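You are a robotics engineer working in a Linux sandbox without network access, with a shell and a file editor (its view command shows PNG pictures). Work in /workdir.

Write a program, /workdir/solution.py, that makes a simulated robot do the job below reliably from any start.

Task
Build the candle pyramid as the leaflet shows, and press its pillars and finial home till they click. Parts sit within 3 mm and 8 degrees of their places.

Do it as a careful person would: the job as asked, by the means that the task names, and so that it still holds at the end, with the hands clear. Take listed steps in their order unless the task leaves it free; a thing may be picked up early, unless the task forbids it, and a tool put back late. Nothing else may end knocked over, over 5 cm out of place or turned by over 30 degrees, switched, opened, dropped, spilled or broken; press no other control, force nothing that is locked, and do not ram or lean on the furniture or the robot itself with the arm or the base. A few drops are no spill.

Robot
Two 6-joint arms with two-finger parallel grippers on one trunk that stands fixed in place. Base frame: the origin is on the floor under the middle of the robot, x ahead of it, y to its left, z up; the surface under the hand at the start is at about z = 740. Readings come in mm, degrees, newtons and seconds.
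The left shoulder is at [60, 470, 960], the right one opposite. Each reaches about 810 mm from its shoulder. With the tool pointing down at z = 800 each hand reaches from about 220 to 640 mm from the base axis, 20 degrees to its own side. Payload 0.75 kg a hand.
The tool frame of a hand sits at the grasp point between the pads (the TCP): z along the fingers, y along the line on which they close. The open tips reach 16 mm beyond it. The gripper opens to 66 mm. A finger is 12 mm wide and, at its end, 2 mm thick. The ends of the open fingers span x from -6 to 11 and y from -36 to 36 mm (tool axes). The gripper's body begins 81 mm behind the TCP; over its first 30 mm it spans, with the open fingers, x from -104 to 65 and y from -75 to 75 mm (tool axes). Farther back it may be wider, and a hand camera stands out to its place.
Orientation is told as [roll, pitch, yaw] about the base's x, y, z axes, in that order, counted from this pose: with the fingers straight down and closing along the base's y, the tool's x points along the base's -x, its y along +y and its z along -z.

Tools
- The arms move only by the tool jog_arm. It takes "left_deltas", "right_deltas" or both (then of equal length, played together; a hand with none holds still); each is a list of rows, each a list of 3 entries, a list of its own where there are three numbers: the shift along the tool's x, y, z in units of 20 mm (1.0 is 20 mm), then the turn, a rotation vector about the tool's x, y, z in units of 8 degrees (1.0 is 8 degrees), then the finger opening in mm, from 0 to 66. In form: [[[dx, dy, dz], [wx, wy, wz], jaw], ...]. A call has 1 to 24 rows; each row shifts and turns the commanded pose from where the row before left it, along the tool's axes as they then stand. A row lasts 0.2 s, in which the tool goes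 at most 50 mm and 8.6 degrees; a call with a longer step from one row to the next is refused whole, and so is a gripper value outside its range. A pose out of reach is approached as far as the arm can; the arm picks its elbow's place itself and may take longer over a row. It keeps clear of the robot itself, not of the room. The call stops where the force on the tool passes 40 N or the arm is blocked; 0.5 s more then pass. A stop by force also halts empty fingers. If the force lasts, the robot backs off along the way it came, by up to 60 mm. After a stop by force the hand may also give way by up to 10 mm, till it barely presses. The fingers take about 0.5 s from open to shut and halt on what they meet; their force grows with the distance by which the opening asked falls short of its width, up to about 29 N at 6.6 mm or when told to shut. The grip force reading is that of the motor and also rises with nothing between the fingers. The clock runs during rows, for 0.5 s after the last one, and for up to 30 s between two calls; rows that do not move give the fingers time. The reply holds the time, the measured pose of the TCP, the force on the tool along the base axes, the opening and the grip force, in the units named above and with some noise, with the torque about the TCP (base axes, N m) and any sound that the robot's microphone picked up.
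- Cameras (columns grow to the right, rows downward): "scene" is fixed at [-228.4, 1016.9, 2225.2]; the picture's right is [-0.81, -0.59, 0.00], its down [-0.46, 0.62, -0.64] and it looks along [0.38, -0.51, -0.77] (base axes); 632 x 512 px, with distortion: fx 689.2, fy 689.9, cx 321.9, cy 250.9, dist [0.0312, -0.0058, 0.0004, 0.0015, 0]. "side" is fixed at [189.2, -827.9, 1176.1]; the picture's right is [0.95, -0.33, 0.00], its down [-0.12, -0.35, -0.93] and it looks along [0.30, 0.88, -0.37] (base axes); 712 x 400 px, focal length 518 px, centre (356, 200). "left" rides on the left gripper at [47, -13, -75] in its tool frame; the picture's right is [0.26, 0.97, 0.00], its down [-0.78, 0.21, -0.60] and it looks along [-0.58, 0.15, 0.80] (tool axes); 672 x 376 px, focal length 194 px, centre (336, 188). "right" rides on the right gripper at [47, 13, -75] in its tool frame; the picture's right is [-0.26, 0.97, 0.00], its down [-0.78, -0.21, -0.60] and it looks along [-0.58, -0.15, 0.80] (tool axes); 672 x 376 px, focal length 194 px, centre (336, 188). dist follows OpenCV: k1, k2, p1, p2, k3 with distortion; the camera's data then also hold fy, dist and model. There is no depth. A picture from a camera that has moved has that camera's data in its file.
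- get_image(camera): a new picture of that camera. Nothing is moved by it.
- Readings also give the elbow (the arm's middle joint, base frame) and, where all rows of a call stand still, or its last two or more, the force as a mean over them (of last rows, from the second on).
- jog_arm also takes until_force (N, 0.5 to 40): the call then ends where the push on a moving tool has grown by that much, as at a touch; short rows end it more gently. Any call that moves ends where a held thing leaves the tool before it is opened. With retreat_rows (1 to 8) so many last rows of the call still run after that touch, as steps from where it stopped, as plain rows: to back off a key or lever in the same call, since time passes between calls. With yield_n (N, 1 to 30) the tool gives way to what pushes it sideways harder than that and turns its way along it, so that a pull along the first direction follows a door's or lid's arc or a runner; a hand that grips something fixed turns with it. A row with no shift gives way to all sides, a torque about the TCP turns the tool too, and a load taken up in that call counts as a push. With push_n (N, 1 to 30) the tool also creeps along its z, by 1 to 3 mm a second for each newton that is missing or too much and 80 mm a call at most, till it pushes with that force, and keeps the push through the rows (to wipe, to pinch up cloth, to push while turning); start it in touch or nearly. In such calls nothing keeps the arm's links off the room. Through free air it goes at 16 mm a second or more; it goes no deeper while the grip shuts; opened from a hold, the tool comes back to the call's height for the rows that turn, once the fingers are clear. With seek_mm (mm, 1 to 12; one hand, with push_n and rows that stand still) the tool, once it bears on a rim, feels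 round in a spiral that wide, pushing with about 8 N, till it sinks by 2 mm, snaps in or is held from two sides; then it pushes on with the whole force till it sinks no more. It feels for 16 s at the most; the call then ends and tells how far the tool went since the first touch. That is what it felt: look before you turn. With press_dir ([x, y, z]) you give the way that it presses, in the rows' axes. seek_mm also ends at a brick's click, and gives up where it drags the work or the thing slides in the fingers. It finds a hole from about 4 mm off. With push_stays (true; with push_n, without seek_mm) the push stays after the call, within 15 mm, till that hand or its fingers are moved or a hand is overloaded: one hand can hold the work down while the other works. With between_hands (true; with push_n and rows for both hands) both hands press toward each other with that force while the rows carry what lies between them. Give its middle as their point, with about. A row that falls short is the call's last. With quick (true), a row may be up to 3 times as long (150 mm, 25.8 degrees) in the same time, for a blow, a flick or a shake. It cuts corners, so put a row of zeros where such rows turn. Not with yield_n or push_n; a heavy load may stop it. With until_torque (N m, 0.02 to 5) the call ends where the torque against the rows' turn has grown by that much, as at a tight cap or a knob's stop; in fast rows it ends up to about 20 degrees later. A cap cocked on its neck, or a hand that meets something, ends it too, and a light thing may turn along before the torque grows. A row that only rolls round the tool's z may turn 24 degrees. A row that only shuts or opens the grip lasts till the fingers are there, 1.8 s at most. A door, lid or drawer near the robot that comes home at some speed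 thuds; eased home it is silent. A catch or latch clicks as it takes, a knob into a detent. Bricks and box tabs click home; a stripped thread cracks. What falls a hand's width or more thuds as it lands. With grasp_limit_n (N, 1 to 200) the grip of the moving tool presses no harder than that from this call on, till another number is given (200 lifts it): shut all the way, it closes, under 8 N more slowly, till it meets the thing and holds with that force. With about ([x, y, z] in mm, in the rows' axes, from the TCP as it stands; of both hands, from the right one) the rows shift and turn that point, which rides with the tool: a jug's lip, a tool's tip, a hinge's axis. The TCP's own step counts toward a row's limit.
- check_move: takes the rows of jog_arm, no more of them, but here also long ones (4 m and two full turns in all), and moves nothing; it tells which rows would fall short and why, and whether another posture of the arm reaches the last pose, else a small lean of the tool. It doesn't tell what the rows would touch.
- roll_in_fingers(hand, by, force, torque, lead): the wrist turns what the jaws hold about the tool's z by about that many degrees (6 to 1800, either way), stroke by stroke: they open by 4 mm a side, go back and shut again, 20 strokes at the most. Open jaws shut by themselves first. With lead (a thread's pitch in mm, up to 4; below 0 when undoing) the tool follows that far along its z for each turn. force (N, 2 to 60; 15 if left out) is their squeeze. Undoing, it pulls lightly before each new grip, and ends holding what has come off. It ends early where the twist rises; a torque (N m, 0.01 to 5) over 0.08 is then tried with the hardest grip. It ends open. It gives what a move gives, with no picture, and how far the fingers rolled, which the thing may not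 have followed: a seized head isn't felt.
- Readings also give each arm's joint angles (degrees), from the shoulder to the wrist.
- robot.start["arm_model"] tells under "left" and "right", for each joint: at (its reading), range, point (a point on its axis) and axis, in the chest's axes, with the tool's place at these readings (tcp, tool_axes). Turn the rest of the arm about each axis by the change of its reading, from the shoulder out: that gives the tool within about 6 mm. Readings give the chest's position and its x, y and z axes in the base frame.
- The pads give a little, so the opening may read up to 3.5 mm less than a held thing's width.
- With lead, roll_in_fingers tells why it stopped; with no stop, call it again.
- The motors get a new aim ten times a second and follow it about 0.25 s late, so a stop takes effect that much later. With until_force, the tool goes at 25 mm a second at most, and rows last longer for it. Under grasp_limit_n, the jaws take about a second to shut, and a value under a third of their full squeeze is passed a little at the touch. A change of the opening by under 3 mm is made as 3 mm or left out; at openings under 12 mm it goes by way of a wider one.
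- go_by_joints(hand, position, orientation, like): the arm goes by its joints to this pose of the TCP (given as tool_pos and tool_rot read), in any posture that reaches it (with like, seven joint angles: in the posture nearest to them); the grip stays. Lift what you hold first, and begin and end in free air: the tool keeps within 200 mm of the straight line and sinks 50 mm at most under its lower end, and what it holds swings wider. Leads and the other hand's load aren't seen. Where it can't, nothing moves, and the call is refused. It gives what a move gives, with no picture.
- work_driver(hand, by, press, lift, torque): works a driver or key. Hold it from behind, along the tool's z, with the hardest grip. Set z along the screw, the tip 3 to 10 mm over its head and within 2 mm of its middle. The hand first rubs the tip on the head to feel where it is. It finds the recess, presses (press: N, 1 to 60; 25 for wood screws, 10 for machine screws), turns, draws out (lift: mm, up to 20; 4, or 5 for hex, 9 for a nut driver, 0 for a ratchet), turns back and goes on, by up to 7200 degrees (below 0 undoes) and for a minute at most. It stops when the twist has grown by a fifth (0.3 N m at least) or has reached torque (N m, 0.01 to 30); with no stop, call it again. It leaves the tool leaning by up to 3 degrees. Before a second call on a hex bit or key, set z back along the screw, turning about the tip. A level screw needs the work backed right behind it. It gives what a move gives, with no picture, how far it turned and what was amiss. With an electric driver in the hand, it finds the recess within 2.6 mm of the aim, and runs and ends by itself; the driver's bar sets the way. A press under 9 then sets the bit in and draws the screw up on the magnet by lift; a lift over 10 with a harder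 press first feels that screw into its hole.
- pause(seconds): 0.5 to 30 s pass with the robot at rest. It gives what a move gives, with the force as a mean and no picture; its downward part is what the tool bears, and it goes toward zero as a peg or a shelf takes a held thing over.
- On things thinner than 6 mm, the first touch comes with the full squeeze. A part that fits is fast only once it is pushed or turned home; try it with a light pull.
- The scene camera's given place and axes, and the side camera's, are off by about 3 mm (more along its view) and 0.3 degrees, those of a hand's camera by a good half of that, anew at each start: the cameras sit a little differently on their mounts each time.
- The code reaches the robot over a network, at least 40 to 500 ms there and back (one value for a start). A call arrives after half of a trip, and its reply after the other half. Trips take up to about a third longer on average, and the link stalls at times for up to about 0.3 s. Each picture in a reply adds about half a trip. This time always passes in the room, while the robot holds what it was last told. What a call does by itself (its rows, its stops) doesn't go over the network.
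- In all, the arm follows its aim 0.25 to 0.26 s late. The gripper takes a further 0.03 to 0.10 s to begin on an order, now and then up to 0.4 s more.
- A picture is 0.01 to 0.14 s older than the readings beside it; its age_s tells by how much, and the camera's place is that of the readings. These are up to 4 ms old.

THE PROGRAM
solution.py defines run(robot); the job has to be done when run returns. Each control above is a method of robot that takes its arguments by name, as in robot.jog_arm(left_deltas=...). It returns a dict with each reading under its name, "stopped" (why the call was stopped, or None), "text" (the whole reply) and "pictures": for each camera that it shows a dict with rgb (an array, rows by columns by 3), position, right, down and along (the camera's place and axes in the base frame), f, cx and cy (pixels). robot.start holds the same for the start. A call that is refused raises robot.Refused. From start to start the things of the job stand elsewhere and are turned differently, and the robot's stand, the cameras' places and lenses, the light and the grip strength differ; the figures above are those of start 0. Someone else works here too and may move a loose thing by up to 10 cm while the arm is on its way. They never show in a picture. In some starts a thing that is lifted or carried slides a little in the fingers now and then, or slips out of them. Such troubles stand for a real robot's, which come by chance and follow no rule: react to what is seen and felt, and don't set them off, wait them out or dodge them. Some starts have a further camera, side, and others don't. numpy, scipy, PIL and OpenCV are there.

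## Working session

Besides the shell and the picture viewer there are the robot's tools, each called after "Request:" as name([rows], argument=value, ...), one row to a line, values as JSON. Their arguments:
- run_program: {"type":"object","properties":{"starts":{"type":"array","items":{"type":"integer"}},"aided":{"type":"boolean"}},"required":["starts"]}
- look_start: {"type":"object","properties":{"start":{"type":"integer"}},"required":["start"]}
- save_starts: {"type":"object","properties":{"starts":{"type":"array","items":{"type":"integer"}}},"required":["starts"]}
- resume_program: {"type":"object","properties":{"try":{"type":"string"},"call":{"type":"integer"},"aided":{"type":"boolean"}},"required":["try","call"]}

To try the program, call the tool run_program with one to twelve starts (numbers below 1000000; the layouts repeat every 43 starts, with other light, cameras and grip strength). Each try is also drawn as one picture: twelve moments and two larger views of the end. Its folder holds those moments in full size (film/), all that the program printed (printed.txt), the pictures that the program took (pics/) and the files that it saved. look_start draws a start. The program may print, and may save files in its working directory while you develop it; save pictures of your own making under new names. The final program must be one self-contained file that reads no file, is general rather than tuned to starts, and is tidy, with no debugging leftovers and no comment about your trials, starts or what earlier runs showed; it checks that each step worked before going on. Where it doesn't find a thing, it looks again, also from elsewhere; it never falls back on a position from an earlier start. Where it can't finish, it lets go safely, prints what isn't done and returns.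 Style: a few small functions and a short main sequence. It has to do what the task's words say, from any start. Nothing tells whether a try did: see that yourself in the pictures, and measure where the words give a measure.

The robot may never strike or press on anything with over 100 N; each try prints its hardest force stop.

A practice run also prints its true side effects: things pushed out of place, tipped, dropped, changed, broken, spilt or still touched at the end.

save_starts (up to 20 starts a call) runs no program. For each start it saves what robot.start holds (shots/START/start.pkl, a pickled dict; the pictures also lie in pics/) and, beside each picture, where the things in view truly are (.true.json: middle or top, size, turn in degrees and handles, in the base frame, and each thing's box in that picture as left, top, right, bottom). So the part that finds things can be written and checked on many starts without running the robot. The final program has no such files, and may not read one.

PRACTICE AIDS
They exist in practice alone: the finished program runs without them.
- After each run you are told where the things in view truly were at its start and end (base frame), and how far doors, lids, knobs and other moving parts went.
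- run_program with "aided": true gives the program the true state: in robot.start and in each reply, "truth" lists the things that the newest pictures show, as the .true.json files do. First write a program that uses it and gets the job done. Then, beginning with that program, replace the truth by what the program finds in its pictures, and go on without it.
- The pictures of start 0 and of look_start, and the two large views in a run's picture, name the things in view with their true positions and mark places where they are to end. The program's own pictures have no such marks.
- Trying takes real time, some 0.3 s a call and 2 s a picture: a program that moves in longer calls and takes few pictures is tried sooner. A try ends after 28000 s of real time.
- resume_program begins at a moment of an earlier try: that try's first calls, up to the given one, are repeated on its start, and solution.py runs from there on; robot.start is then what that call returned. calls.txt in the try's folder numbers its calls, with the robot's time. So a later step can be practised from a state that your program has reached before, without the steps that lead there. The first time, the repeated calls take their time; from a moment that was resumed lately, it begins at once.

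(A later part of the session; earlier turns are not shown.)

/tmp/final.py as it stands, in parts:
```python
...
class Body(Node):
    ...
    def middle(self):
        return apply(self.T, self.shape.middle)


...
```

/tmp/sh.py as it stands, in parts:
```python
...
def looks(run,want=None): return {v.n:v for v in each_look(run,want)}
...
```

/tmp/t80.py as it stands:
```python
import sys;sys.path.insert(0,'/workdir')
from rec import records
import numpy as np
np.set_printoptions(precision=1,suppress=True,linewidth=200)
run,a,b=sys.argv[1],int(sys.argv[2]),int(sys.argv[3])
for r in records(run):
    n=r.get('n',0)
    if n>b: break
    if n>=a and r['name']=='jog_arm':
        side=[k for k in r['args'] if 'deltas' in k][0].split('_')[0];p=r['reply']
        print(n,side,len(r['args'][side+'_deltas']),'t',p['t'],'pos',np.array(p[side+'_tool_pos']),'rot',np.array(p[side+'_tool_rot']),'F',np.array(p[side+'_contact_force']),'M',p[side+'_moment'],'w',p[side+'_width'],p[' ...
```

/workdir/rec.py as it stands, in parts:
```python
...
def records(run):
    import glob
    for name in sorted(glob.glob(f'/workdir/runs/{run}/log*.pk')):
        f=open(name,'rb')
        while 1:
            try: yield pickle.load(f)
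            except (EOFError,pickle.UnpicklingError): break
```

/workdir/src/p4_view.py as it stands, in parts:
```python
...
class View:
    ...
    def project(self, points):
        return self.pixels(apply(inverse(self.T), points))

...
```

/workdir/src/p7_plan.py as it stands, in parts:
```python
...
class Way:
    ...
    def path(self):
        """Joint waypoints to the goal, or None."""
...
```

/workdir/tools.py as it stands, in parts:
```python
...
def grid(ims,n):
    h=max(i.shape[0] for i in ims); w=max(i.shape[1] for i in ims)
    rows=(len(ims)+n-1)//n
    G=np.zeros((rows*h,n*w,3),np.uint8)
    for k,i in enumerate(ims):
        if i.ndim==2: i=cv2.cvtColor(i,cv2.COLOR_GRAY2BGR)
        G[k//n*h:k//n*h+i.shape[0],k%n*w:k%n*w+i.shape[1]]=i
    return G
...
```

```bash
cd /workdir; export OMP_NUM_THREADS=1 OPENBLAS_NUM_THREADS=1; W=170 /tmp/lg 025 456 427 495 zzzz | head -120; python3 /tmp/t80.py 025_start456 445 482
```

```text
427 left (137, 0.59) True
427 SITS vane [-0.32 0.03 0.17 1.76]
427 STEP vane 2
427 PASS 250 inf None
427 PLAN vane left 1.86 [6. -0. 12.5] [0.24 -0. -0.97] [-5. 52. 62. -16. 65. 93.]
429 near vane (141, 0.67) [0.96 -9.86 -31.18 0.29 -0.02 -0.14]
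431 near vane (157, 0.66) [0.26 -3.19 -14.52 -0.23 0.28 0.08]
432 close [1.68 -0.47 -0.12 0.34 0.2 -0.13]
433 width 3.8 5
435 held (63, 0.74) [-0.01 0.09 -0.03 -0.46 -0.03 0.22] 3.8 None
435 carry 1 [-57. 37. 58. 12. 87. -103.]
437 held (61, 0.59) [-0.07 0.06 -0.07 -0.15 -0.26 0.02] 3.8 (293, 0.77)
438 at [0. 0. 8.] [-0.29 0.71 -1.4 -0.09 0.08 -0.01] [0.9 -0.5 0.8]
439 held (61, 0.58) [0.02 0.08 0.06 -0. -0.04 -0.12] 3.8 (314, 0.76)
440 at [0. 0. 4.] [-0.24 0.61 -1.29 0.09 -0.08 0.19] [-0.3 -0.6 1.5]
441 held (61, 0.60) [0.01 0.07 0.03 -0.04 -0.03 -0.08] 3.8 (333, 0.73)
442 at [0. 0. 3.6] [-0.21 -1.66 2.05 -0.31 -0.07 -0.37] [-3.1 4.2 -2.]
443 at [0. 0. 3.2] [-0.4 0.43 -2.12 0.18 -0.03 -0.2] [1. -0.2 1.3]
444 at [0. 0. -4.] [-0.66 0.99 -1.81 0.4 0.02 0.11] [0.4 -1.4 1.7]
445 at [0. 0. -8.5] [-0.46 0.4 -1.38 0.06 0.24 -0.14] [2.9 -5.5 0.1]
446 at [0. 0. -17.5] [1.39 1.16 1.51 0.28 -0.26 0.07] [2. -2.7 9.2]
449 left (132, 0.52) True
449 SITS vane [-0.16 0.03 0.45 2.]
449 STEP vane 3
449 PASS 250 inf None
449 PLAN vane left 2.34 [6. 0. 12.5] [0.03 -0. -1.] [-11. 43. 78. -2. 58. 81.]
451 near vane (147, 0.64) [0.13 -1.5 -36.41 0.13 -0.12 -0.36]
453 near vane (166, 0.63) [0.06 -0.74 -15.39 -0.18 -0.27 -0.06]
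454 close [-0.34 -0.07 -1.11 -0.3 -0.15 -0.05]
455 width 3.8 5
457 held (43, 0.69) [0.03 0.15 0.09 -0.35 0.12 -0.05] 3.8 None
457 carry 2 [-55. 34. 63. -3. 86. 140.]
459 held (43, 0.45) [-0.12 -0.01 -0.19 -0.09 -0.31 0.06] 3.8 (231, 0.75)
460 at [0. 0. 8.] [-1.56 -1.04 0.25 -0.15 -0.11 -0.11] [4.2 -6. 1.7]
461 held (43, 0.45) [0.06 0.13 0.07 0.01 0.02 -0.18] 3.8 (255, 0.76)
462 at [0. 0. 4.] [-1.52 -0.97 -0.92 -0.13 0.03 0.03] [0.7 -0.5 1.8]
463 held (41, 0.47) [0.01 -0.02 0.02 0.09 -0.12 -0.01] 3.8 (273, 0.74)
464 at [0. 0. 3.6] [0.51 0.67 -0.54 -0.01 -0.04 0.05] [3.2 -4.6 0.1]
465 at [0. 0. 3.2] [0.03 -0.07 -0.6 -0.15 0.2 0.06] [-4.4 6.6 -1.5]
466 at [-0. 0. -4.] [0.29 0.06 -1.33 0.18 -0.1 -0.01] [0.7 -0.7 1.2]
467 at [-0. 0. -8.5] [-0.58 0.26 -1.17 0.14 0.12 -0.03] [3.7 -4.4 -1.3]
468 at [-0. 0. -17.5] [-0.31 -0.62 2.04 -0.11 -0.02 -0.07] [0. -3. 10.3]
471 left (152, 0.50) True
471 SITS vane [0.03 -0.08 0.48 1.37]
471 STEP vane 4
471 PASS 250 inf None
471 PLAN vane left 2.39 [10. -0. 12.5] [0.1 -0. -0.99] [-10. 35. 93. -7. 51. 85.]
473 near vane (153, 0.56) [0.69 -2.1 -35.5 0. -0.14 0.41]
475 near vane (167, 0.67) [-0.39 -2.25 -15.81 -0.04 0.08 -0.08]
476 close [-1.32 -0.7 0.27 0.15 -0.03 0.17]
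477 width 3.8 5
479 held (55, 0.74) [-0.1 0.14 -0.14 -0.55 -0.35 0.09] 3.8 None
479 carry 0 [-53. 38. 55. 1. 82. -39.]
481 doubted ('fir', 19, 0.15)
481 held (53, 0.62) [0.02 0.36 -0.04 0.05 -0.18 -0.61] 3.8 (232, 0.67)
482 at [0. 0. 8.] [-0.22 0.59 -0.75 0.11 0.07 -0.07] [1.1 -0.9 0.6]
483 held (54, 0.55) [-0.02 0.19 -0.03 -0.07 -0.17 -0.25] 3.8 (248, 0.69)
484 at [0. 0. 4.] [-0.25 1.23 -3.36 0.47 0.27 -0.04] [-2.9 2.1 -0.3]
485 held (53, 0.43) [-0. 0.14 0.03 -0.09 -0.07 -0.16] 3.8 (253, 0.65)
486 at [0. 0. 3.6] [0.36 -1.32 2.51 -0.56 -0.25 0.15] [3.6 -4.2 -1.6]
487 at [0. 0. 3.2] [1.09 -0.08 -0.01 -0.05 -0.28 0.08] [0.1 -0.2 1.]
488 at [0. 0. 3.2] [0.06 -0.43 2.93 -0.16 0.05 0.18] [-4. 5.5 -1.5]
489 at [0. 0. -4.] [0.02 -0.35 2.44 -0.05 0.03 -0.26] [2.1 -2.6 0.9]
490 at [0. 0. -8.5] [-0.42 -0.06 2.67 -0.02 0.11 0.01] [2.2 -2.7 1.4]
491 at [0. 0. -17.5] [0.22 -0.53 2.15 -0.14 0.04 -0.06] [2.6 -3.9 9.2]
494 left (140, 0.53) True
494 SITS vane [0.14 0.29 0.56 1.09]
494 STEP vane 5
494 PASS 250 inf None
494 PLAN vane left 2.44 [10. -0. 12.5] [-0.03 0. -1.] [-16. 23. 117. 4. 40. 72.]
445 left 3 t 626.8 pos [381.4  57.1 946.4] rot [  0.  -12.5  44.9] F [ 2.9 -5.5  0.1] M [0.04, 0.06, 0.03] w 3.8 None []
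446 left 4 t 628.2 pos [383.   57.8 940.3] rot [ -0.2 -13.   45.2] F [ 2.  -2.7  9.2] M [0.01, 0.19, -0.04] w 3.8 None []
447 left 2 t 629.4 pos [382.6  58.1 937.3] rot [ -0.2 -13.1  45.2] F [ 1.1 -0.2  4.5] M [0.09, 0.09, 0.01] w 14.8 None []
448 left 5 t 631.1 pos [376.1  51.4 969.1] rot [  0.  -12.9  44.7] F [-3.6  4.7 -1.8] M [-0.09, -0.01, -0.03] w 14.8 None []
450 left 21 t 639.4 pos [558.5 370.4 819.7] rot [  0.4  -1.6 -90.5] F [ 7.1 -0.7 -1.3] M [0.05, 0.08, 0.0] w 14.8 None []
452 left 3 t 641.0 pos [558.6 369.7 798.8] rot [  0.3  -1.2 -91. ] F [0.8 0.2 1.3] M [-0.01, 0.12, 0.05] w 14.8 None []
454 left 3 t 642.6 pos [558.9 369.  782.2] rot [  0.3  -1.2 -91. ] F [1.4 0.  1.9] M [0.0, 0.14, 0.02] w 14.8 None []
455 left 2 t 643.9 pos [559.2 369.1 781.8] rot [  0.5  -1.2 -91. ] F [2.6 0.  7.1] M [0.1, 0.12, 0.04] w 3.8 None []
456 left 5 t 645.6 pos [560.1 369.2 816.6] rot [  0.6  -1.1 -91.1] F [ 0.7 -0.5 -2.7] M [-0.03, -0.1, -0.01] w 3.8 None []
458 left 20 t 650.7 pos [336.7  44.6 974.5] rot [  0.7  -4.1 164.6] F [ 0.  -1.4  1.5] M [0.07, 0.11, -0.03] w 3.8 None []
460 left 3 t 652.9 pos [337.5  46.2 964. ] rot [  1.4  -3.5 164.9] F [ 4.2 -6.   1.7] M [0.11, 0.08, 0.0] w 3.8 None []
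462 left 3 t 654.9 pos [337.8  46.5 958.8] rot [  1.5  -3.7 164.9] F [ 0.7 -0.5  1.8] M [0.08, 0.08, -0.01] w 3.8 None []
464 left 3 t 657.1 pos [339.8  47.9 958.8] rot [  1.5  -3.6 164.9] F [ 3.2 -4.6  0.1] M [0.03, 0.06, 0.01] w 3.8 None []
465 left 2 t 658.3 pos [339.4  47.2 958.4] rot [  1.7  -3.8 164.9] F [-4.4  6.6 -1.5] M [-0.08, -0.08, 0.01] w 3.8 None []
466 left 3 t 659.6 pos [339.5  47.2 950.4] rot [  1.3  -3.6 164.9] F [ 0.7 -0.7  1.2] M [0.06, 0.15, 0.01] w 3.8 None []
467 left 3 t 661.0 pos [338.7  47.4 946.1] rot [  1.4  -3.8 164.9] F [ 3.7 -4.4 -1.3] M [0.09, 0.0, 0.01] w 3.8 None []
468 left 4 t 662.5 pos [338.9  46.6 940.3] rot [  1.6  -3.6 164.9] F [ 0.  -3.  10.3] M [0.16, -0.01, 0.01] w 3.8 None []
469 left 2 t 663.7 pos [339.4  46.4 937.9] rot [  1.6  -3.5 164.9] F [ 0.1 -1.7  5.6] M [0.08, 0.03, 0.0] w 14.8 None []
470 left 4 t 665.2 pos [340.6  45.3 967.3] rot [  1.4  -3.7 164.6] F [-0.7  0.6 -2.5] M [-0.12, -0.06, 0.04] w 14.8 None []
472 left 18 t 672.6 pos [510.3 372.  819.1] rot [  0.2  -5.3 -91.3] F [ 1.3 -0.3  1.9] M [0.09, 0.09, -0.01] w 14.8 None []
474 left 2 t 674.1 pos [512.  372.2 799.7] rot [  0.5  -5.2 -90.9] F [0.7 0.3 1.6] M [0.04, 0.09, -0.03] w 14.8 None []
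476 left 3 t 675.7 pos [512.  371.3 783.5] rot [  0.5  -5.2 -90.7] F [ 1.  -0.3  2.2] M [0.04, 0.12, -0.01] w 14.8 None []
477 left 2 t 677.0 pos [512.1 370.8 782.8] rot [  0.6  -5.2 -90.7] F [2.  0.6 8.5] M [0.11, 0.14, -0.01] w 3.8 None []
478 left 5 t 678.6 pos [513.2 370.6 817.8] rot [  0.8  -5.1 -90.8] F [ 0.7  0.8 -2.5] M [-0.05, -0.09, 0.04] w 3.8 None []
480 left 15 t 682.8 pos [386.7  30.  976.2] rot [ -2.5  -3.9 -14.3] F [ 6.2 -7.4  1.2] M [0.08, 0.08, 0.01] w 3.8 None []
482 left 3 t 684.9 pos [390.4  31.2 962.7] rot [ -2.   -4.1 -14.8] F [ 1.1 -0.9  0.6] M [0.05, 0.11, 0.0] w 3.8 None []
```

```bash
cd /workdir; export OMP_NUM_THREADS=1 OPENBLAS_NUM_THREADS=1; cat > /tmp/raw.py <<'E'
import sys;sys.path.insert(0,'/tmp')
from sh import *
run=sys.argv[1];calls=eval(sys.argv[2]);kind=sys.argv[3];R=int(sys.argv[4]);k=float(sys.argv[5]);cols=int(sys.argv[6])
L=looks(run,set(calls));ims=[]
for c in calls:
    v=L[c];b=[b for b in v.bodies if b.kind==kind][0]
    uv=v.project(b.middle[None])[0] if hasattr(v,'project') else None
    uv=np.array(uv).ravel()[:2]
    x,y=int(np.clip(uv[0],R,672-R)),int(np.clip(uv[1],R,376-R))
    im=cv2.resize(v.rgb[y-R:y+R,x-R:x+R,::-1].astype(np.uint8),None,fx=k,fy=k,interpolation=cv2.INTER_CUBIC) if hasattr(v,'rgb') else None
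    im=(255*(im/255.)**.7).astype(np.uint8)
    cv2.circle(im,(int((uv[0]-x+R)*k),int((uv[1]-y+R)*k)),3,(0,0,255),-1)
    cv2.putText(im,str(c),(5,20),0,.7,(0,255,255),2);ims.append(im)
cv2.imwrite('/workdir/v/a.png',grid(ims,cols))
E
sed -n 1,70p src/p4_view.py; grep -v "^\[" runs/025_start456/printed.txt | head -30; ls runs/025_start456 | head -30
```

```text
# ---------------------------------------------------------------- pictures

SAMPLE_GAP = 2.5
LIT_TABLE = np.array([175, 185, 162])
TABLE_MIDDLE, TABLE_REACH = (510, 0), (280, 660)
SEARCH = np.arange(-8.0, 8.1, 0.5)


def colour_features(rgb):
    r, g, b = np.moveaxis(np.log(rgb + 10.0), -1, 0)
    return np.stack([(r + g + b) / 3, r - g, b - g], -1)


def colour_table():
    """For 64 levels of red, green and blue: how well each colour class explains them (0 to 1)."""
    features = colour_features(np.moveaxis(np.mgrid[2:256:4, 2:256:4, 2:256:4], 0, -1).reshape(-1, 3))
    fit = np.zeros((len(features), BLACK + 1), np.float32)
    for colour, mean, root in COLOURS:
        z = (features - mean) @ np.array(root)
        fit[:, colour] += abs(np.linalg.det(root)) * (1 + (z * z).sum(1) / 6) ** -4.5
    return (fit / (fit.max(1, keepdims=True) + 0.01)) ** 0.7


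def lenient_table():
    """The colour table for the two sides of an edge: wood may shine, and holes and the room may have any colour."""
    fit = np.c_[COLOUR_FIT, np.full(len(COLOUR_FIT), 0.55, np.float32)]
    fit[:, HOLE] = np.maximum(fit[:, HOLE], 0.5)
    for colour, like, share in ((BLADE, WHITE, 0.6), (WOOD, BLADE, 0.7), (ROOM, TABLE, 1)):
        fit[:, colour] = np.maximum(fit[:, colour], share * fit[:, like])
    return fit


def table_gain(pictures):
    """The colour gain that gives the lit table, which fills most of the work area, its usual colour."""
    spots, samples = np.mgrid[280:680:6, -600:600:6, TABLE_Z:TABLE_Z + 1].reshape(3, -1).T, []
    for view in map(View, pictures):
        uv = view.project(spots)
        u, v = uv[view.inside(uv) & (np.linalg.norm(spots - view.T[:3, 3], axis=1) < 450)].astype(int).T
        samples.append(view.rgb[v, u])
    rgb = np.vstack(samples)
    rgb = rgb[colour_features(rgb)[:, 0] > 4.5]
    chroma = colour_features(rgb)[:, 1:]
    table = rgb[np.linalg.norm(chroma - np.median(chroma, 0), axis=1) < 0.08]
    low, high = np.percentile(table.sum(1), (50, 85))
    return LIT_TABLE / np.median(table[(table.sum(1) >= low) & (table.sum(1) <= high)], 0)


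def camera_pose(picture):
    axes = np.array([picture[k] for k in ("right", "down", "along")]).T
    return pose(picture["position"], Rotation.from_matrix(axes).as_matrix())


class View:
    """One picture of a hand camera, and the camera's pose."""

    def __init__(self, picture, gain=1.0):
        self.rgb = picture["rgb"].astype(np.float32) * np.float32(gain)
        self.f, self.centre = picture["f"], np.array([picture["cx"], picture["cy"]]) - PIXEL_OFFSET
        self.size = np.array(self.rgb.shape[1::-1])
        self.T = camera_pose(picture)
        level = np.minimum(cv2.GaussianBlur(self.rgb, (0, 0), 0.6), 255).astype(np.int32) // 4
        self.code = (level[..., 0] * 64 + level[..., 1]) * 64 + level[..., 2]

    def pixels(self, points):
        """Pixels of points in the camera's frame."""
        return self.centre + self.f * points[..., :2] / np.maximum(points[..., 2:], 1.0)

    def project(self, points):
        return self.pixels(apply(inverse(self.T), points))

Setback with the click of finial 1: stopped in row 4 (left hand): the held thing left the tool; the commanded pose is now the measured one.
The pyramid is built.
ok 1082.9
calls.txt
ck118.pkl
ck137.pkl
ck160.pkl
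ck180.pkl
ck200.pkl
ck25.pkl
ck250.pkl
ck272.pkl
ck286.pkl
ck315.pkl
ck327.pkl
ck350.pkl
ck36.pkl
ck381.pkl
ck404.pkl
ck427.pkl
ck449.pkl
ck471.pkl
ck494.pkl
ck514.pkl
ck536.pkl
ck553.pkl
ck575.pkl
ck603.pkl
ck74.pkl
ck96.pkl
film
film.png
log00.pk
```

```bash
cd /workdir; export OMP_NUM_THREADS=1 OPENBLAS_NUM_THREADS=1; python3 /tmp/raw.py 025_start456 "[381,427,437,449,459,471,481,494,564,575,588,599]" fir 50 3.5 4
```

```text
(no output)
```

View /workdir/v/a.png

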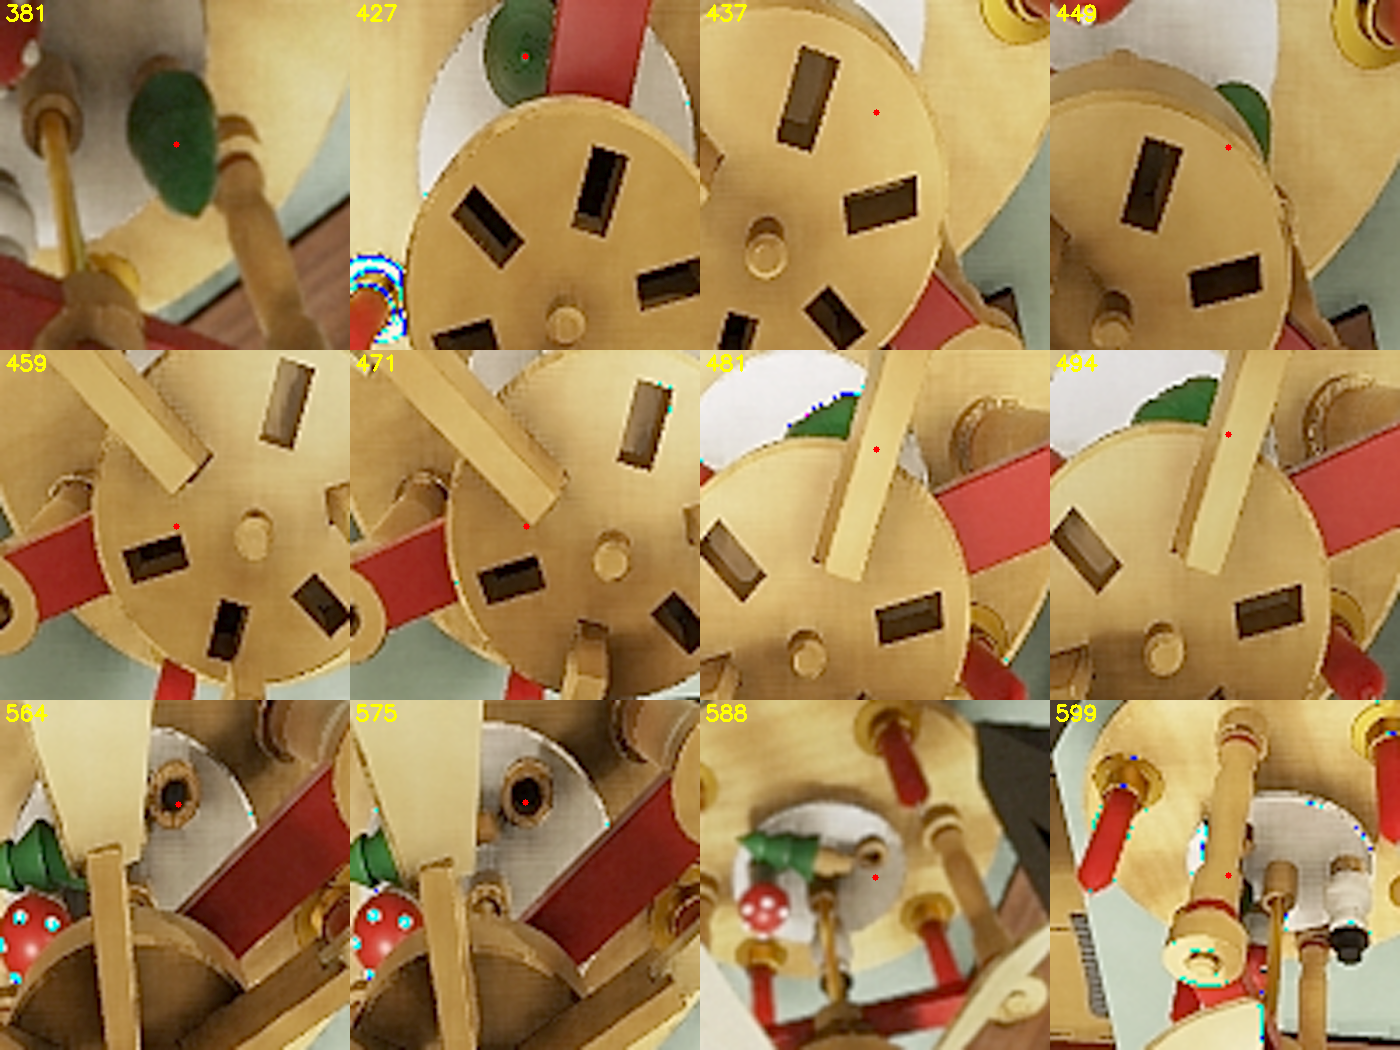

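```bash
cd /workdir; export OMP_NUM_THREADS=1 OPENBLAS_NUM_THREADS=1; ls runs/025_start456/film; sed -n 445,483p runs/025_start456/calls.txt | cut -c1-160 | head -12; python3 - <<'E'
import sys;sys.path.insert(0,'/workdir')
from rec import records
for r in records('025_start456'):
    if r['name'] not in('note','get_image') and 'reply' in r and 'heard' in r['reply'].get('text',''):
        t=r['reply']['text'];i=t.find('heard');print(r.get('n'),t[i:i+60].replace('\n',' '))
E
python3 /tmp/t80.py 025_start456 404 445 | cut -c1-150
```

```text
00_0s.png
01_56s.png
02_94s.png
03_122s.png
04_183s.png
05_254s.png
06_359s.png
07_499s.png
08_689s.png
09_811s.png
10_948s.png
11_1083s.png
445 626.8 s jog_arm
446 628.2 s jog_arm
447 629.4 s jog_arm
448 631.1 s jog_arm
449 631.4 s get_image
450 639.4 s jog_arm
451 639.5 s get_image
452 641.0 s jog_arm
453 641.2 s get_image
454 642.6 s jog_arm
455 643.9 s jog_arm
456 645.6 s jog_arm
282 heard: snap
323 heard: snap
583 heard: snap stopped in row 4 (left hand): the held thing lef
405 left 12 t 577.6 pos [315.2 422.7 807.4] rot [-16.3  -0.2 -30.6] F [ 3.2  0.9 -1.4] M [-0.01, 0.04, -0.02] w 15.0 None []
407 left 3 t 579.4 pos [309.5 418.2 789.3] rot [-16.    0.1 -30.3] F [0.5 0.1 1.7] M [-0.03, 0.06, -0.06] w 15.0 None []
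409 left 3 t 581.1 pos [307.6 414.6 773.9] rot [-16.1   0.3 -30.6] F [2.  0.6 1.3] M [-0.02, 0.12, -0.06] w 15.0 None []
410 left 2 t 582.3 pos [307.3 413.7 773.5] rot [-16.4   0.1 -30.6] F [1.5 0.5 6.5] M [-0.01, 0.13, -0.03] w 3.8 None []
411 left 4 t 583.8 pos [308.6 414.5 807.4] rot [-16.1   0.  -30.5] F [-0.2  0.1 -3.4] M [0.01, -0.09, 0.06] w 3.8 None []
413 left 14 t 587.7 pos [365.6  13.4 986.2] rot [ -2.   -6.9 -75.4] F [ 4.1 -4.2  0.8] M [0.09, 0.08, -0.03] w 3.8 None []
415 left 3 t 589.5 pos [368.4  15.2 962.8] rot [ -2.   -6.2 -74.5] F [-0.4 -0.1  2.2] M [-0.03, 0.06, -0.04] w 3.8 None []
417 left 3 t 591.1 pos [368.1  14.  961.9] rot [ -2.2  -6.3 -74.4] F [ 4.3 -6.5  1.3] M [0.1, 0.04, 0.01] w 3.8 None []
419 left 2 t 592.6 pos [367.7  13.6 960.8] rot [ -2.1  -6.4 -74.7] F [ 4.8 -6.7  1.6] M [0.08, 0.09, 0.04] w 3.8 None []
420 left 2 t 593.6 pos [367.5  13.9 959.8] rot [ -2.1  -6.4 -74.9] F [ 5.5 -7.2  2. ] M [0.11, 0.12, 0.04] w 3.8 None []
421 left 2 t 594.7 pos [367.6  14.4 960. ] rot [ -2.   -6.4 -74.6] F [ 4.9 -7.2  0. ] M [0.03, 0.07, -0.01] w 3.8 None []
422 left 3 t 596.0 pos [367.7  14.4 955.9] rot [ -1.9  -6.7 -74.6] F [ 4.1 -5.6  1.3] M [0.08, 0.11, 0.02] w 3.8 None []
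423 left 4 t 597.4 pos [367.6  14.6 946.7] rot [ -2.   -6.3 -75. ] F [0.3 0.3 1.6] M [0.07, 0.07, 0.01] w 3.8 None []
424 left 3 t 598.6 pos [368.5  13.8 942.1] rot [ -1.8  -6.8 -74.7] F [ 3.6 -5.   5.6] M [0.2, 0.16, 0.02] w 3.8 None []
425 left 2 t 599.7 pos [368.4  14.5 939.3] rot [ -1.8  -6.7 -74.4] F [ 1.9 -3.4  1. ] M [-0.05, 0.0, -0.02] w 14.8 None []
426 left 3 t 601.0 pos [367.8  17.2 973.3] rot [ -1.7  -6.8 -74.7] F [ 0.  -0.1 -1.7] M [-0.13, -0.07, -0.01] w 14.8 None []
428 left 13 t 606.7 pos [605.6 376.9 816.9] rot [  0.5 -14.6 -91.1] F [ 1.7 -1.   1.5] M [0.0, 0.12, -0.05] w 14.8 None []
430 left 2 t 608.1 pos [605.6 370.1 799.1] rot [  0.4 -14.  -91.2] F [-5.5  0.4  0.9] M [-0.05, 0.1, -0.03] w 14.8 None []
432 left 3 t 609.7 pos [606.4 365.2 785.2] rot [  0.5 -14.4 -91.2] F [-5.6 -0.2  1.3] M [0.04, 0.11, -0.05] w 14.8 None []
433 left 2 t 611.0 pos [606.9 364.9 785.2] rot [  0.6 -14.4 -91.2] F [-4.6  0.7  1.9] M [-0.01, 0.13, -0.03] w 3.8 None []
434 left 5 t 612.7 pos [607.6 365.1 820.2] rot [  1.  -14.2 -91.5] F [ 0.2 -0.8 -1.7] M [-0.02, -0.15, 0.03] w 3.8 None []
436 left 20 t 617.8 pos [381.   57.4 976.4] rot [ -0.3 -12.2  45.2] F [ 5.  -8.2  2.3] M [0.07, 0.07, 0.01] w 3.8 None []
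438 left 3 t 619.8 pos [381.6  57.8 962.8] rot [ -0.3 -12.5  45.2] F [ 0.9 -0.5  0.8] M [0.07, 0.06, 0.0] w 3.8 None []
440 left 2 t 621.7 pos [381.5  57.5 959. ] rot [ -0.2 -12.8  45.3] F [-0.3 -0.6  1.5] M [0.05, 0.09, 0.03] w 3.8 None []
442 left 2 t 623.4 pos [381.6  55.2 962. ] rot [ -0.5 -12.5  44.7] F [-3.1  4.2 -2. ] M [-0.05, -0.09, -0.01] w 3.8 None []
443 left 2 t 624.4 pos [381.4  57.1 957.4] rot [ -0.1 -12.8  44.8] F [ 1.  -0.2  1.3] M [0.08, 0.11, 0.0] w 3.8 None []
444 left 2 t 625.5 pos [381.1  57.6 950.5] rot [  0.1 -12.9  45.1] F [ 0.4 -1.4  1.7] M [0.11, 0.04, 0.01] w 3.8 None []
445 left 3 t 626.8 pos [381.4  57.1 946.4] rot [  0.  -12.5  44.9] F [ 2.9 -5.5  0.1] M [0.04, 0.06, 0.03] w 3.8 None []
```

```bash
cd /workdir; export OMP_NUM_THREADS=1 OPENBLAS_NUM_THREADS=1; W=170 /tmp/lg 025 458 545 585 zzzz | head -70; python3 /tmp/t80.py 025_start458 548 575 | cut -c1-190; for s in 454 455; do W=170 /tmp/lg 025 $s 18 40 zzzz | head -30; done
```

```text
546 near vane (226, 0.61) [15.82 -11.23 -29.67 -0.08 0.1 -0.22]
546 twin vane 0.7 0.52 -0.57
548 near vane (261, 0.54) [7.57 -3.84 -13.35 0.18 -0.22 -0.18]
549 close [2.19 0.23 1.67 -0.22 0.02 0.44]
550 close [2.38 0.36 1.1 0.03 0.34 0.05]
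551 width 32.8 34
553 moved? vane 274.0 0.38 -> 0.39 [-0.12 0.02 0.24 -0.17 -0.08 -0.]
553 held (273, 0.38) [-0.6 0.18 -0.1 -0.11 0.91 0.59] 32.8 None
553 turns inf {}
553 onward right 6.87 (10, array([0., 0., -9.]), array([-0. , -0.71, 0.71]), 5.455820570422988)
553 meeting 1.84 [363. 226. 948.] (array([-12., 18., 110., -52., 82., -92.]), array([-0.37, -0.8 , -0.46])) (array([74., 58., 41., -64., 30., 13.]), array([0.66, 0.66, -0
555 moved? vane 276.0 0.31 -> 0.34 [0.28 0.05 -0.69 -0.27 -0.05 -0.05]
555 held (275, 0.31) [0.06 -0.06 -0.16 -0.08 -0.06 -0.08] 32.8 None
557 near vane (203, 0.47) [24.48 27.42 -9.84 0.17 0.58 0.48]
559 near vane (230, 0.46) [11.05 12.57 -4.88 -0.01 -0.16 0.08]
560 close [0.26 -0.5 0.34 -0.24 0.32 0.1]
561 width 13.7 10
562 >> None heard: thud
563 astray [4.37 -0.4 -0.52 0.66 0.86 -1.07]
564 doubted ('vane', 234, 0.1)
564 moved? vane 209.0 0.1 -> 0.14 [6.46 -6.99 -3.03 1.02 -6.69 1.45]
564 given (234, 0.10)
565 doubted ('vane', 274, 0.03)
565 moved? vane 230.0 0.03 -> 0.06 [5.9 -0.11 5.31 9.81 -10.59 -13.94]
565 moved? vane 230.0 0.03 -> 0.06 [5.9 -0.11 5.31 9.81 -10.59 -13.94]
565 moved? vane 257.0 0.03 -> 0.07 [3.78 1.37 7.15 1.18 36.62 -0.8]
565 moved? vane 225.0 0.03 -> 0.08 [-0.28 0.65 12.75 3.7 -28.07 -8.83]
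565 moved? vane 272.0 0.03 -> 0.06 [2.62 1.33 5.14 1.26 55.29 -3.86]
565 moved? vane 165.0 0.03 -> 0.07 [0.25 1.83 1.47 5.47 -50.52 -6.45]
565 moved? vane 248.0 0.03 -> 0.07 [3.72 -0.99 6.22 26.62 -2.17 -12.78]
565 moved? vane 217.0 0.03 -> 0.04 [-2.55 2.68 -3.49 -19.24 6.3 1.62]
565 moved? vane 282.0 0.03 -> 0.06 [9.54 4.62 -1.19 -2.64 -5.72 1.45]
565 moved? vane 312.0 0.03 -> 0.06 [10.84 4.36 -5.07 -0.95 18.01 -0.62]
565 moved? vane 252.0 0.03 -> 0.06 [6.35 2.8 -0.5 1.77 -15.7 -12.14]
565 moved? vane 312.0 0.03 -> 0.03 [7.9 4.96 -1.88 2.41 43.51 -2.29]
565 moved? vane 212.0 0.03 -> 0.06 [3.08 4.84 -1.11 -3.11 -45.23 -5.86]
565 moved? vane 254.0 0.03 -> 0.06 [4.98 0.84 2.74 22.13 -10.1 -11.41]
565 moved? vane 230.0 0.03 -> 0.06 [9.52 5.54 -0.35 -18.05 7.88 -4.56]
565 moved? vane 226.0 0.03 -> 0.05 [4.96 14.47 9.64 -2.05 -2.04 6.73]
565 moved? vane 241.0 0.03 -> 0.03 [6.99 13.99 1.97 -1.61 21.27 2.25]
565 moved? vane 208.0 0.03 -> 0.05 [3.44 14.83 9.12 -1.86 -17.46 9.32]
565 moved? vane 265.0 0.03 -> 0.04 [1.82 12.7 -4.78 -3.49 42.89 1.84]
565 moved? vane 173.0 0.03 -> 0.07 [2.05 12.9 4.85 1.27 -42. -4.94]
565 moved? vane 253.0 0.03 -> 0.05 [5.66 8.15 6.31 23.66 -11.49 -10.55]
565 moved? vane 224.0 0.03 -> 0.04 [8.26 17.19 -3.98 -19.62 -12.02 3.03]
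565 held (274, 0.02) [0. 0. 0. 0. 0. 0.] 13.7 None
565 turns inf {30: 3.9, -30: 3.7, 60: 3.6, -60: 3.6, 90: 4.6, -90: 4.6}
565 rotor -60.0 2.088885334410257
566 >> stopped in row 6 (right hand): the force on the tool passed its limit at 41 N (the readings are from after the stop) (hand on the other arm); the commanded pose is
566 TROUBLE vane 6 stopped in row 6 (right hand): the force on the tool passed its limit at 41 N (the readings are from after the stop) (hand on the other arm); the comma
569 astray [-3.99 -0.5 1.74 0.78 0.25 -0.48]
572 astray [4.08 -0.52 1.27 2.36 -3.73 2.09]
576 astray [0.43 -0.2 1.36 1.71 -1.57 -0.94]
577 twin vane 0.77 0.73 -1.24
577 found vane [469. 248. 758.] [0.01 0.83 -0.56]
577 STEP vane 6
577 PASS 250 2.27 ('left', 10, array([-0., 0., -9.]), array([0.08, -0.09, -0.99]), 3)
577 turns inf {}
577 PLAN vane None inf
577 PASS 1586 3.38 ('left', 10, array([-0., 0., -9.]), array([-0.14, 0.13, -0.98]), 3)
579 doubted ('candle', 61, 0.22)
579 near vane (291, 0.69) [3.45 -0.97 -35.31 1.32 -0.23 0.61]
579 twin vane 0.79 0.64 -1.65
581 near vane (347, 0.71) [2.69 2.27 -15.86 0.13 0.06 -0.02]
581 aside [-1.53 -3.44 0.14]
582 aside [-0.46 -2.96 0.19]
584 close [-1.73 0.46 -0.07 -0.38 -0.24 -0.09]
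585 width 9.0 10
549 left 3 t 777.2 pos [660.3 219.6 765.4] rot [-10.  -29.7  -2.9] F [-7.1  3.5  4.1] M [0.05, -0.01, 0.02] w 48.0 None []
550 left 2 t 778.3 pos [660.7 219.1 765.2] rot [ -9.6 -30.1  -3.3] F [-4.   1.5  6.7] M [0.15, 0.01, 0.12] w 47.6 None []
551 left 2 t 779.5 pos [660.7 219.6 764.7] rot [ -9.5 -30.   -3.4] F [-0.1  0.7  5. ] M [0.03, 0.13, 0.01] w 32.8 None []
552 left 5 t 781.2 pos [663.1 219.  802.7] rot [ -9.8 -30.5  -2.7] F [ 8.3 -2.7 -1.8] M [0.0, 0.13, 0.03] w 32.8 None []
554 left 19 t 788.5 pos [352.7 244.4 927.9] rot [ 44.3  37.5 117.8] F [ 3.4 -0.9 -2.2] M [0.07, -0.07, -0.01] w 32.8 None []
556 right 22 t 794.4 pos [327.3 202.  968.1] rot [-67.6 -29.1 124.1] F [-0.2  0.3  1.2] M [-0.02, -0.03, -0.08] w 20.7 None []
558 right 3 t 796.9 pos [341.1 217.9 963.5] rot [-67.5 -29.5 124.3] F [-1.4 -6.6  1.2] M [0.03, -0.04, 0.01] w 20.7 None []
560 right 3 t 799.2 pos [350.2 229.6 957.6] rot [-68.1 -29.5 124.8] F [-1.5 -6.9  1. ] M [0.04, -0.06, 0.09] w 20.7 None []
561 right 2 t 805.1 pos [351.6 229.3 958.1] rot [-67.5 -30.9 123.7] F [-1.3 -1.7  2.2] M [0.2, 0.1, -0.23] w 13.7 None []
562 left 2 t 806.4 pos [354.5 247.8 929.1] rot [ 44.1  37.9 118.2] F [ 3.1  0.2 -4.3] M [-0.18, -0.18, 0.12] w 47.6 None ['heard: thud']
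563 left 3 t 807.6 pos [352.9 251.4 941.3] rot [ 44.2  38.1 114.6] F [ -6.4 -18.3 -11.4] M [0.25, -0.69, 0.57] w 47.6 None []
566 right 24 t 817.2 pos [380.6 195.9 993.9] rot [-65.  -33.1 118.4] F [ 0.1 -6.   0.9] M [-0.02, 0.05, -0.08] w 13.3 stopped in row 6 (right hand): the force on the tool passed its limit at
567 right 2 t 818.3 pos [346.3 214.4 991.6] rot [-65.1 -32.8 121.6] F [-1.9 -9.6 -1.2] M [0.08, -0.03, 0.12] w 0.0 None []
568 right 2 t 819.6 pos [344.5 215.8 993.4] rot [-65.9 -33.  122.1] F [0.1 1.6 1.5] M [-0.04, 0.04, -0.1] w 19.9 None []
569 right 5 t 821.2 pos [ 275.2  213.9 1014.1] rot [-67.4 -33.8 127.1] F [ 0.8  7.6 -2.1] M [0.05, 0.02, 0.06] w 19.9 None []
570 right 21 t 826.1 pos [ 314.  -491.4  990.5] rot [  0.  -11.5  20.4] F [ 2.1 -0.6 -0.8] M [-0.06, -0.09, -0.04] w 19.9 None []
571 left 24 t 831.6 pos [354.  330.6 864.2] rot [ -5.2  -2.3 -70.9] F [ 3.2 -2.2 -1.2] M [0.01, 0.07, 0.0] w 65.9 None []
572 left 3 t 832.9 pos [360.7 338.2 863.8] rot [  0.1  -1.3 -89.7] F [ 3.2 -0.7 -1.9] M [-0.02, 0.1, 0.02] w 65.9 None []
574 left 8 t 835.6 pos [317.6 267.  909.1] rot [  6.1  14.  -42. ] F [-3.3  1.9 -1. ] M [-0.07, -0.06, 0.0] w 65.9 None []
25 right board [0.6, 0.6, 0.61, 0.48, 0.48, 0.48]
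25 left board [0.67, 0.62, 0.65, 0.77, 0.74, 0.66]
25 found base [526. 21. 755.] [0. -0.01 1.]
25 link [-8.78 3.46 0.17]
25 stand 0.75 [-0.19 0.13 -1. -0.02 1.78 0.03]
25 stand 0.74 [-0.22 0.18 -0.86 -0.37 1.88 0.06]
25 stand 0.77 [-0.07 0.31 -1.04 -0.97 1.45 0.1]
25 stand 0.78 [0.11 0.12 -0.92 -0.82 1.3 0.33]
25 stand 0.78 [-0.11 0.26 -0.37 -0.98 1.7 0.12]
25 stand 0.0 [8.77 -4.08 -0.4 3.2 -5.8 1.28]
25 found turntable [359. -191. 768.] [-0.01 -0. 1.]
25 found hub [326. 221. 763.] [-0. 0.01 1.]
25 twin vane 0.68 0.6 -1.42
25 found vane [604. 389. 754.] [0.15 -0.95 0.27]
25 found fir [544. -234. 775.] [-0.02 -0.03 1.]
25 found toadstool [403. -429. 763.] [0.01 -0. 1.]
25 found snowman [394. -309. 773.] [0.01 -0. 1.]
25 twin finial 0.63 0.57 -0.02
25 found finial [553. 176. 750.] [0.98 0.05 -0.21]
25 STEP the base
27 near base (754, 0.30) [12.91 -9.98 -31.04 -0.41 -0.14 0.59]
27 moved? base 753.0 0.31 -> 0.31 [-0.01 -0.22 -0. 0. -0. 0.04]
27 moved? base 759.0 0.31 -> 0.65 YES [0.14 0.06 -0.02 -0.08 0.05 79.69]
27 TROUBLE the base out of reach
29 STEP the base
31 near base (760, 0.55) [4.48 -15.52 -30.33 -0.04 0.06 -0.34]
33 near base (809, 0.57) [2.07 -8.2 -13.26 -0.04 -0.22 0.04]
34 close [-0.62 -0.03 0.05 -0.25 -0.06 -0.03]
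35 width 20.2 21.4
35 slide left [-169.11 2.77 0.05 0.13 -0.15 58.01] [-64. 42. 87. 33. 39. -75.]
25 right board [0.66, 0.6, 0.65, 0.58, 0.49, 0.5]
25 left board [0.61, 0.55, 0.67, 0.77, 0.75, 0.69]
25 found base [569. 55. 755.] [-0. -0. 1.]
25 link [-16.87 -12.75 -0.17]
25 stand 0.81 [0.24 0.17 -0.85 -0.13 1.55 0.08]
25 stand 0.82 [0.28 0.06 -0.85 -1.04 1.67 0.23]
25 stand 0.79 [-0.06 -0. -0.69 -0.27 1.47 0.23]
25 stand 0.79 [0.17 0.2 -0.5 -0.04 1.74 0.17]
25 stand 0.79 [0.1 0.14 -0.83 -0.67 1.55 0.09]
25 stand 0.0 [9.34 -3.97 -0.34 -35.97 -2.58 -7.05]
25 found turntable [409. -154. 768.] [-0. -0. 1.]
25 found hub [435. 225. 761.] [0.19 0.13 0.97]
25 twin vane 0.64 0.53 -1.22
25 found vane [677. 401. 756.] [0.28 -0.96 0.01]
25 found fir [374. -369. 767.] [0. 0. 1.]
25 found toadstool [446. -267. 771.] [-0. 0.01 1.]
25 found snowman [424. -340. 773.] [0.01 -0. 1.]
25 twin finial 0.71 0.57 -1.16
25 found finial [587. 213. 748.] [1. -0. 0.02]
25 STEP the base
27 near base (711, 0.30) [14.41 -7.93 -30.83 -0.06 -0.4 0.2]
27 moved? base 709.0 0.31 -> 0.31 [-0.04 0.06 -0. 0. 0. 0.34]
27 moved? base 760.0 0.31 -> 0.67 YES [0.04 0.01 -0.01 0.2 -0.08 79.84]
27 TROUBLE the base out of reach
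29 STEP the base
31 near base (742, 0.60) [17.74 -2.63 -30.03 -0.19 -0.01 -0.2]
33 near base (787, 0.55) [7.79 -2.65 -12.23 -0.15 -0.13 -0.37]
34 close [0.12 -1.01 -1.27 0.25 -0.27 0.29]
35 width 20.5 21.4
35 slide left [-151.31 -3.31 -0. -0.05 -0.12 26.55] [-60. 50. 71. 32. 59. -97.]
```

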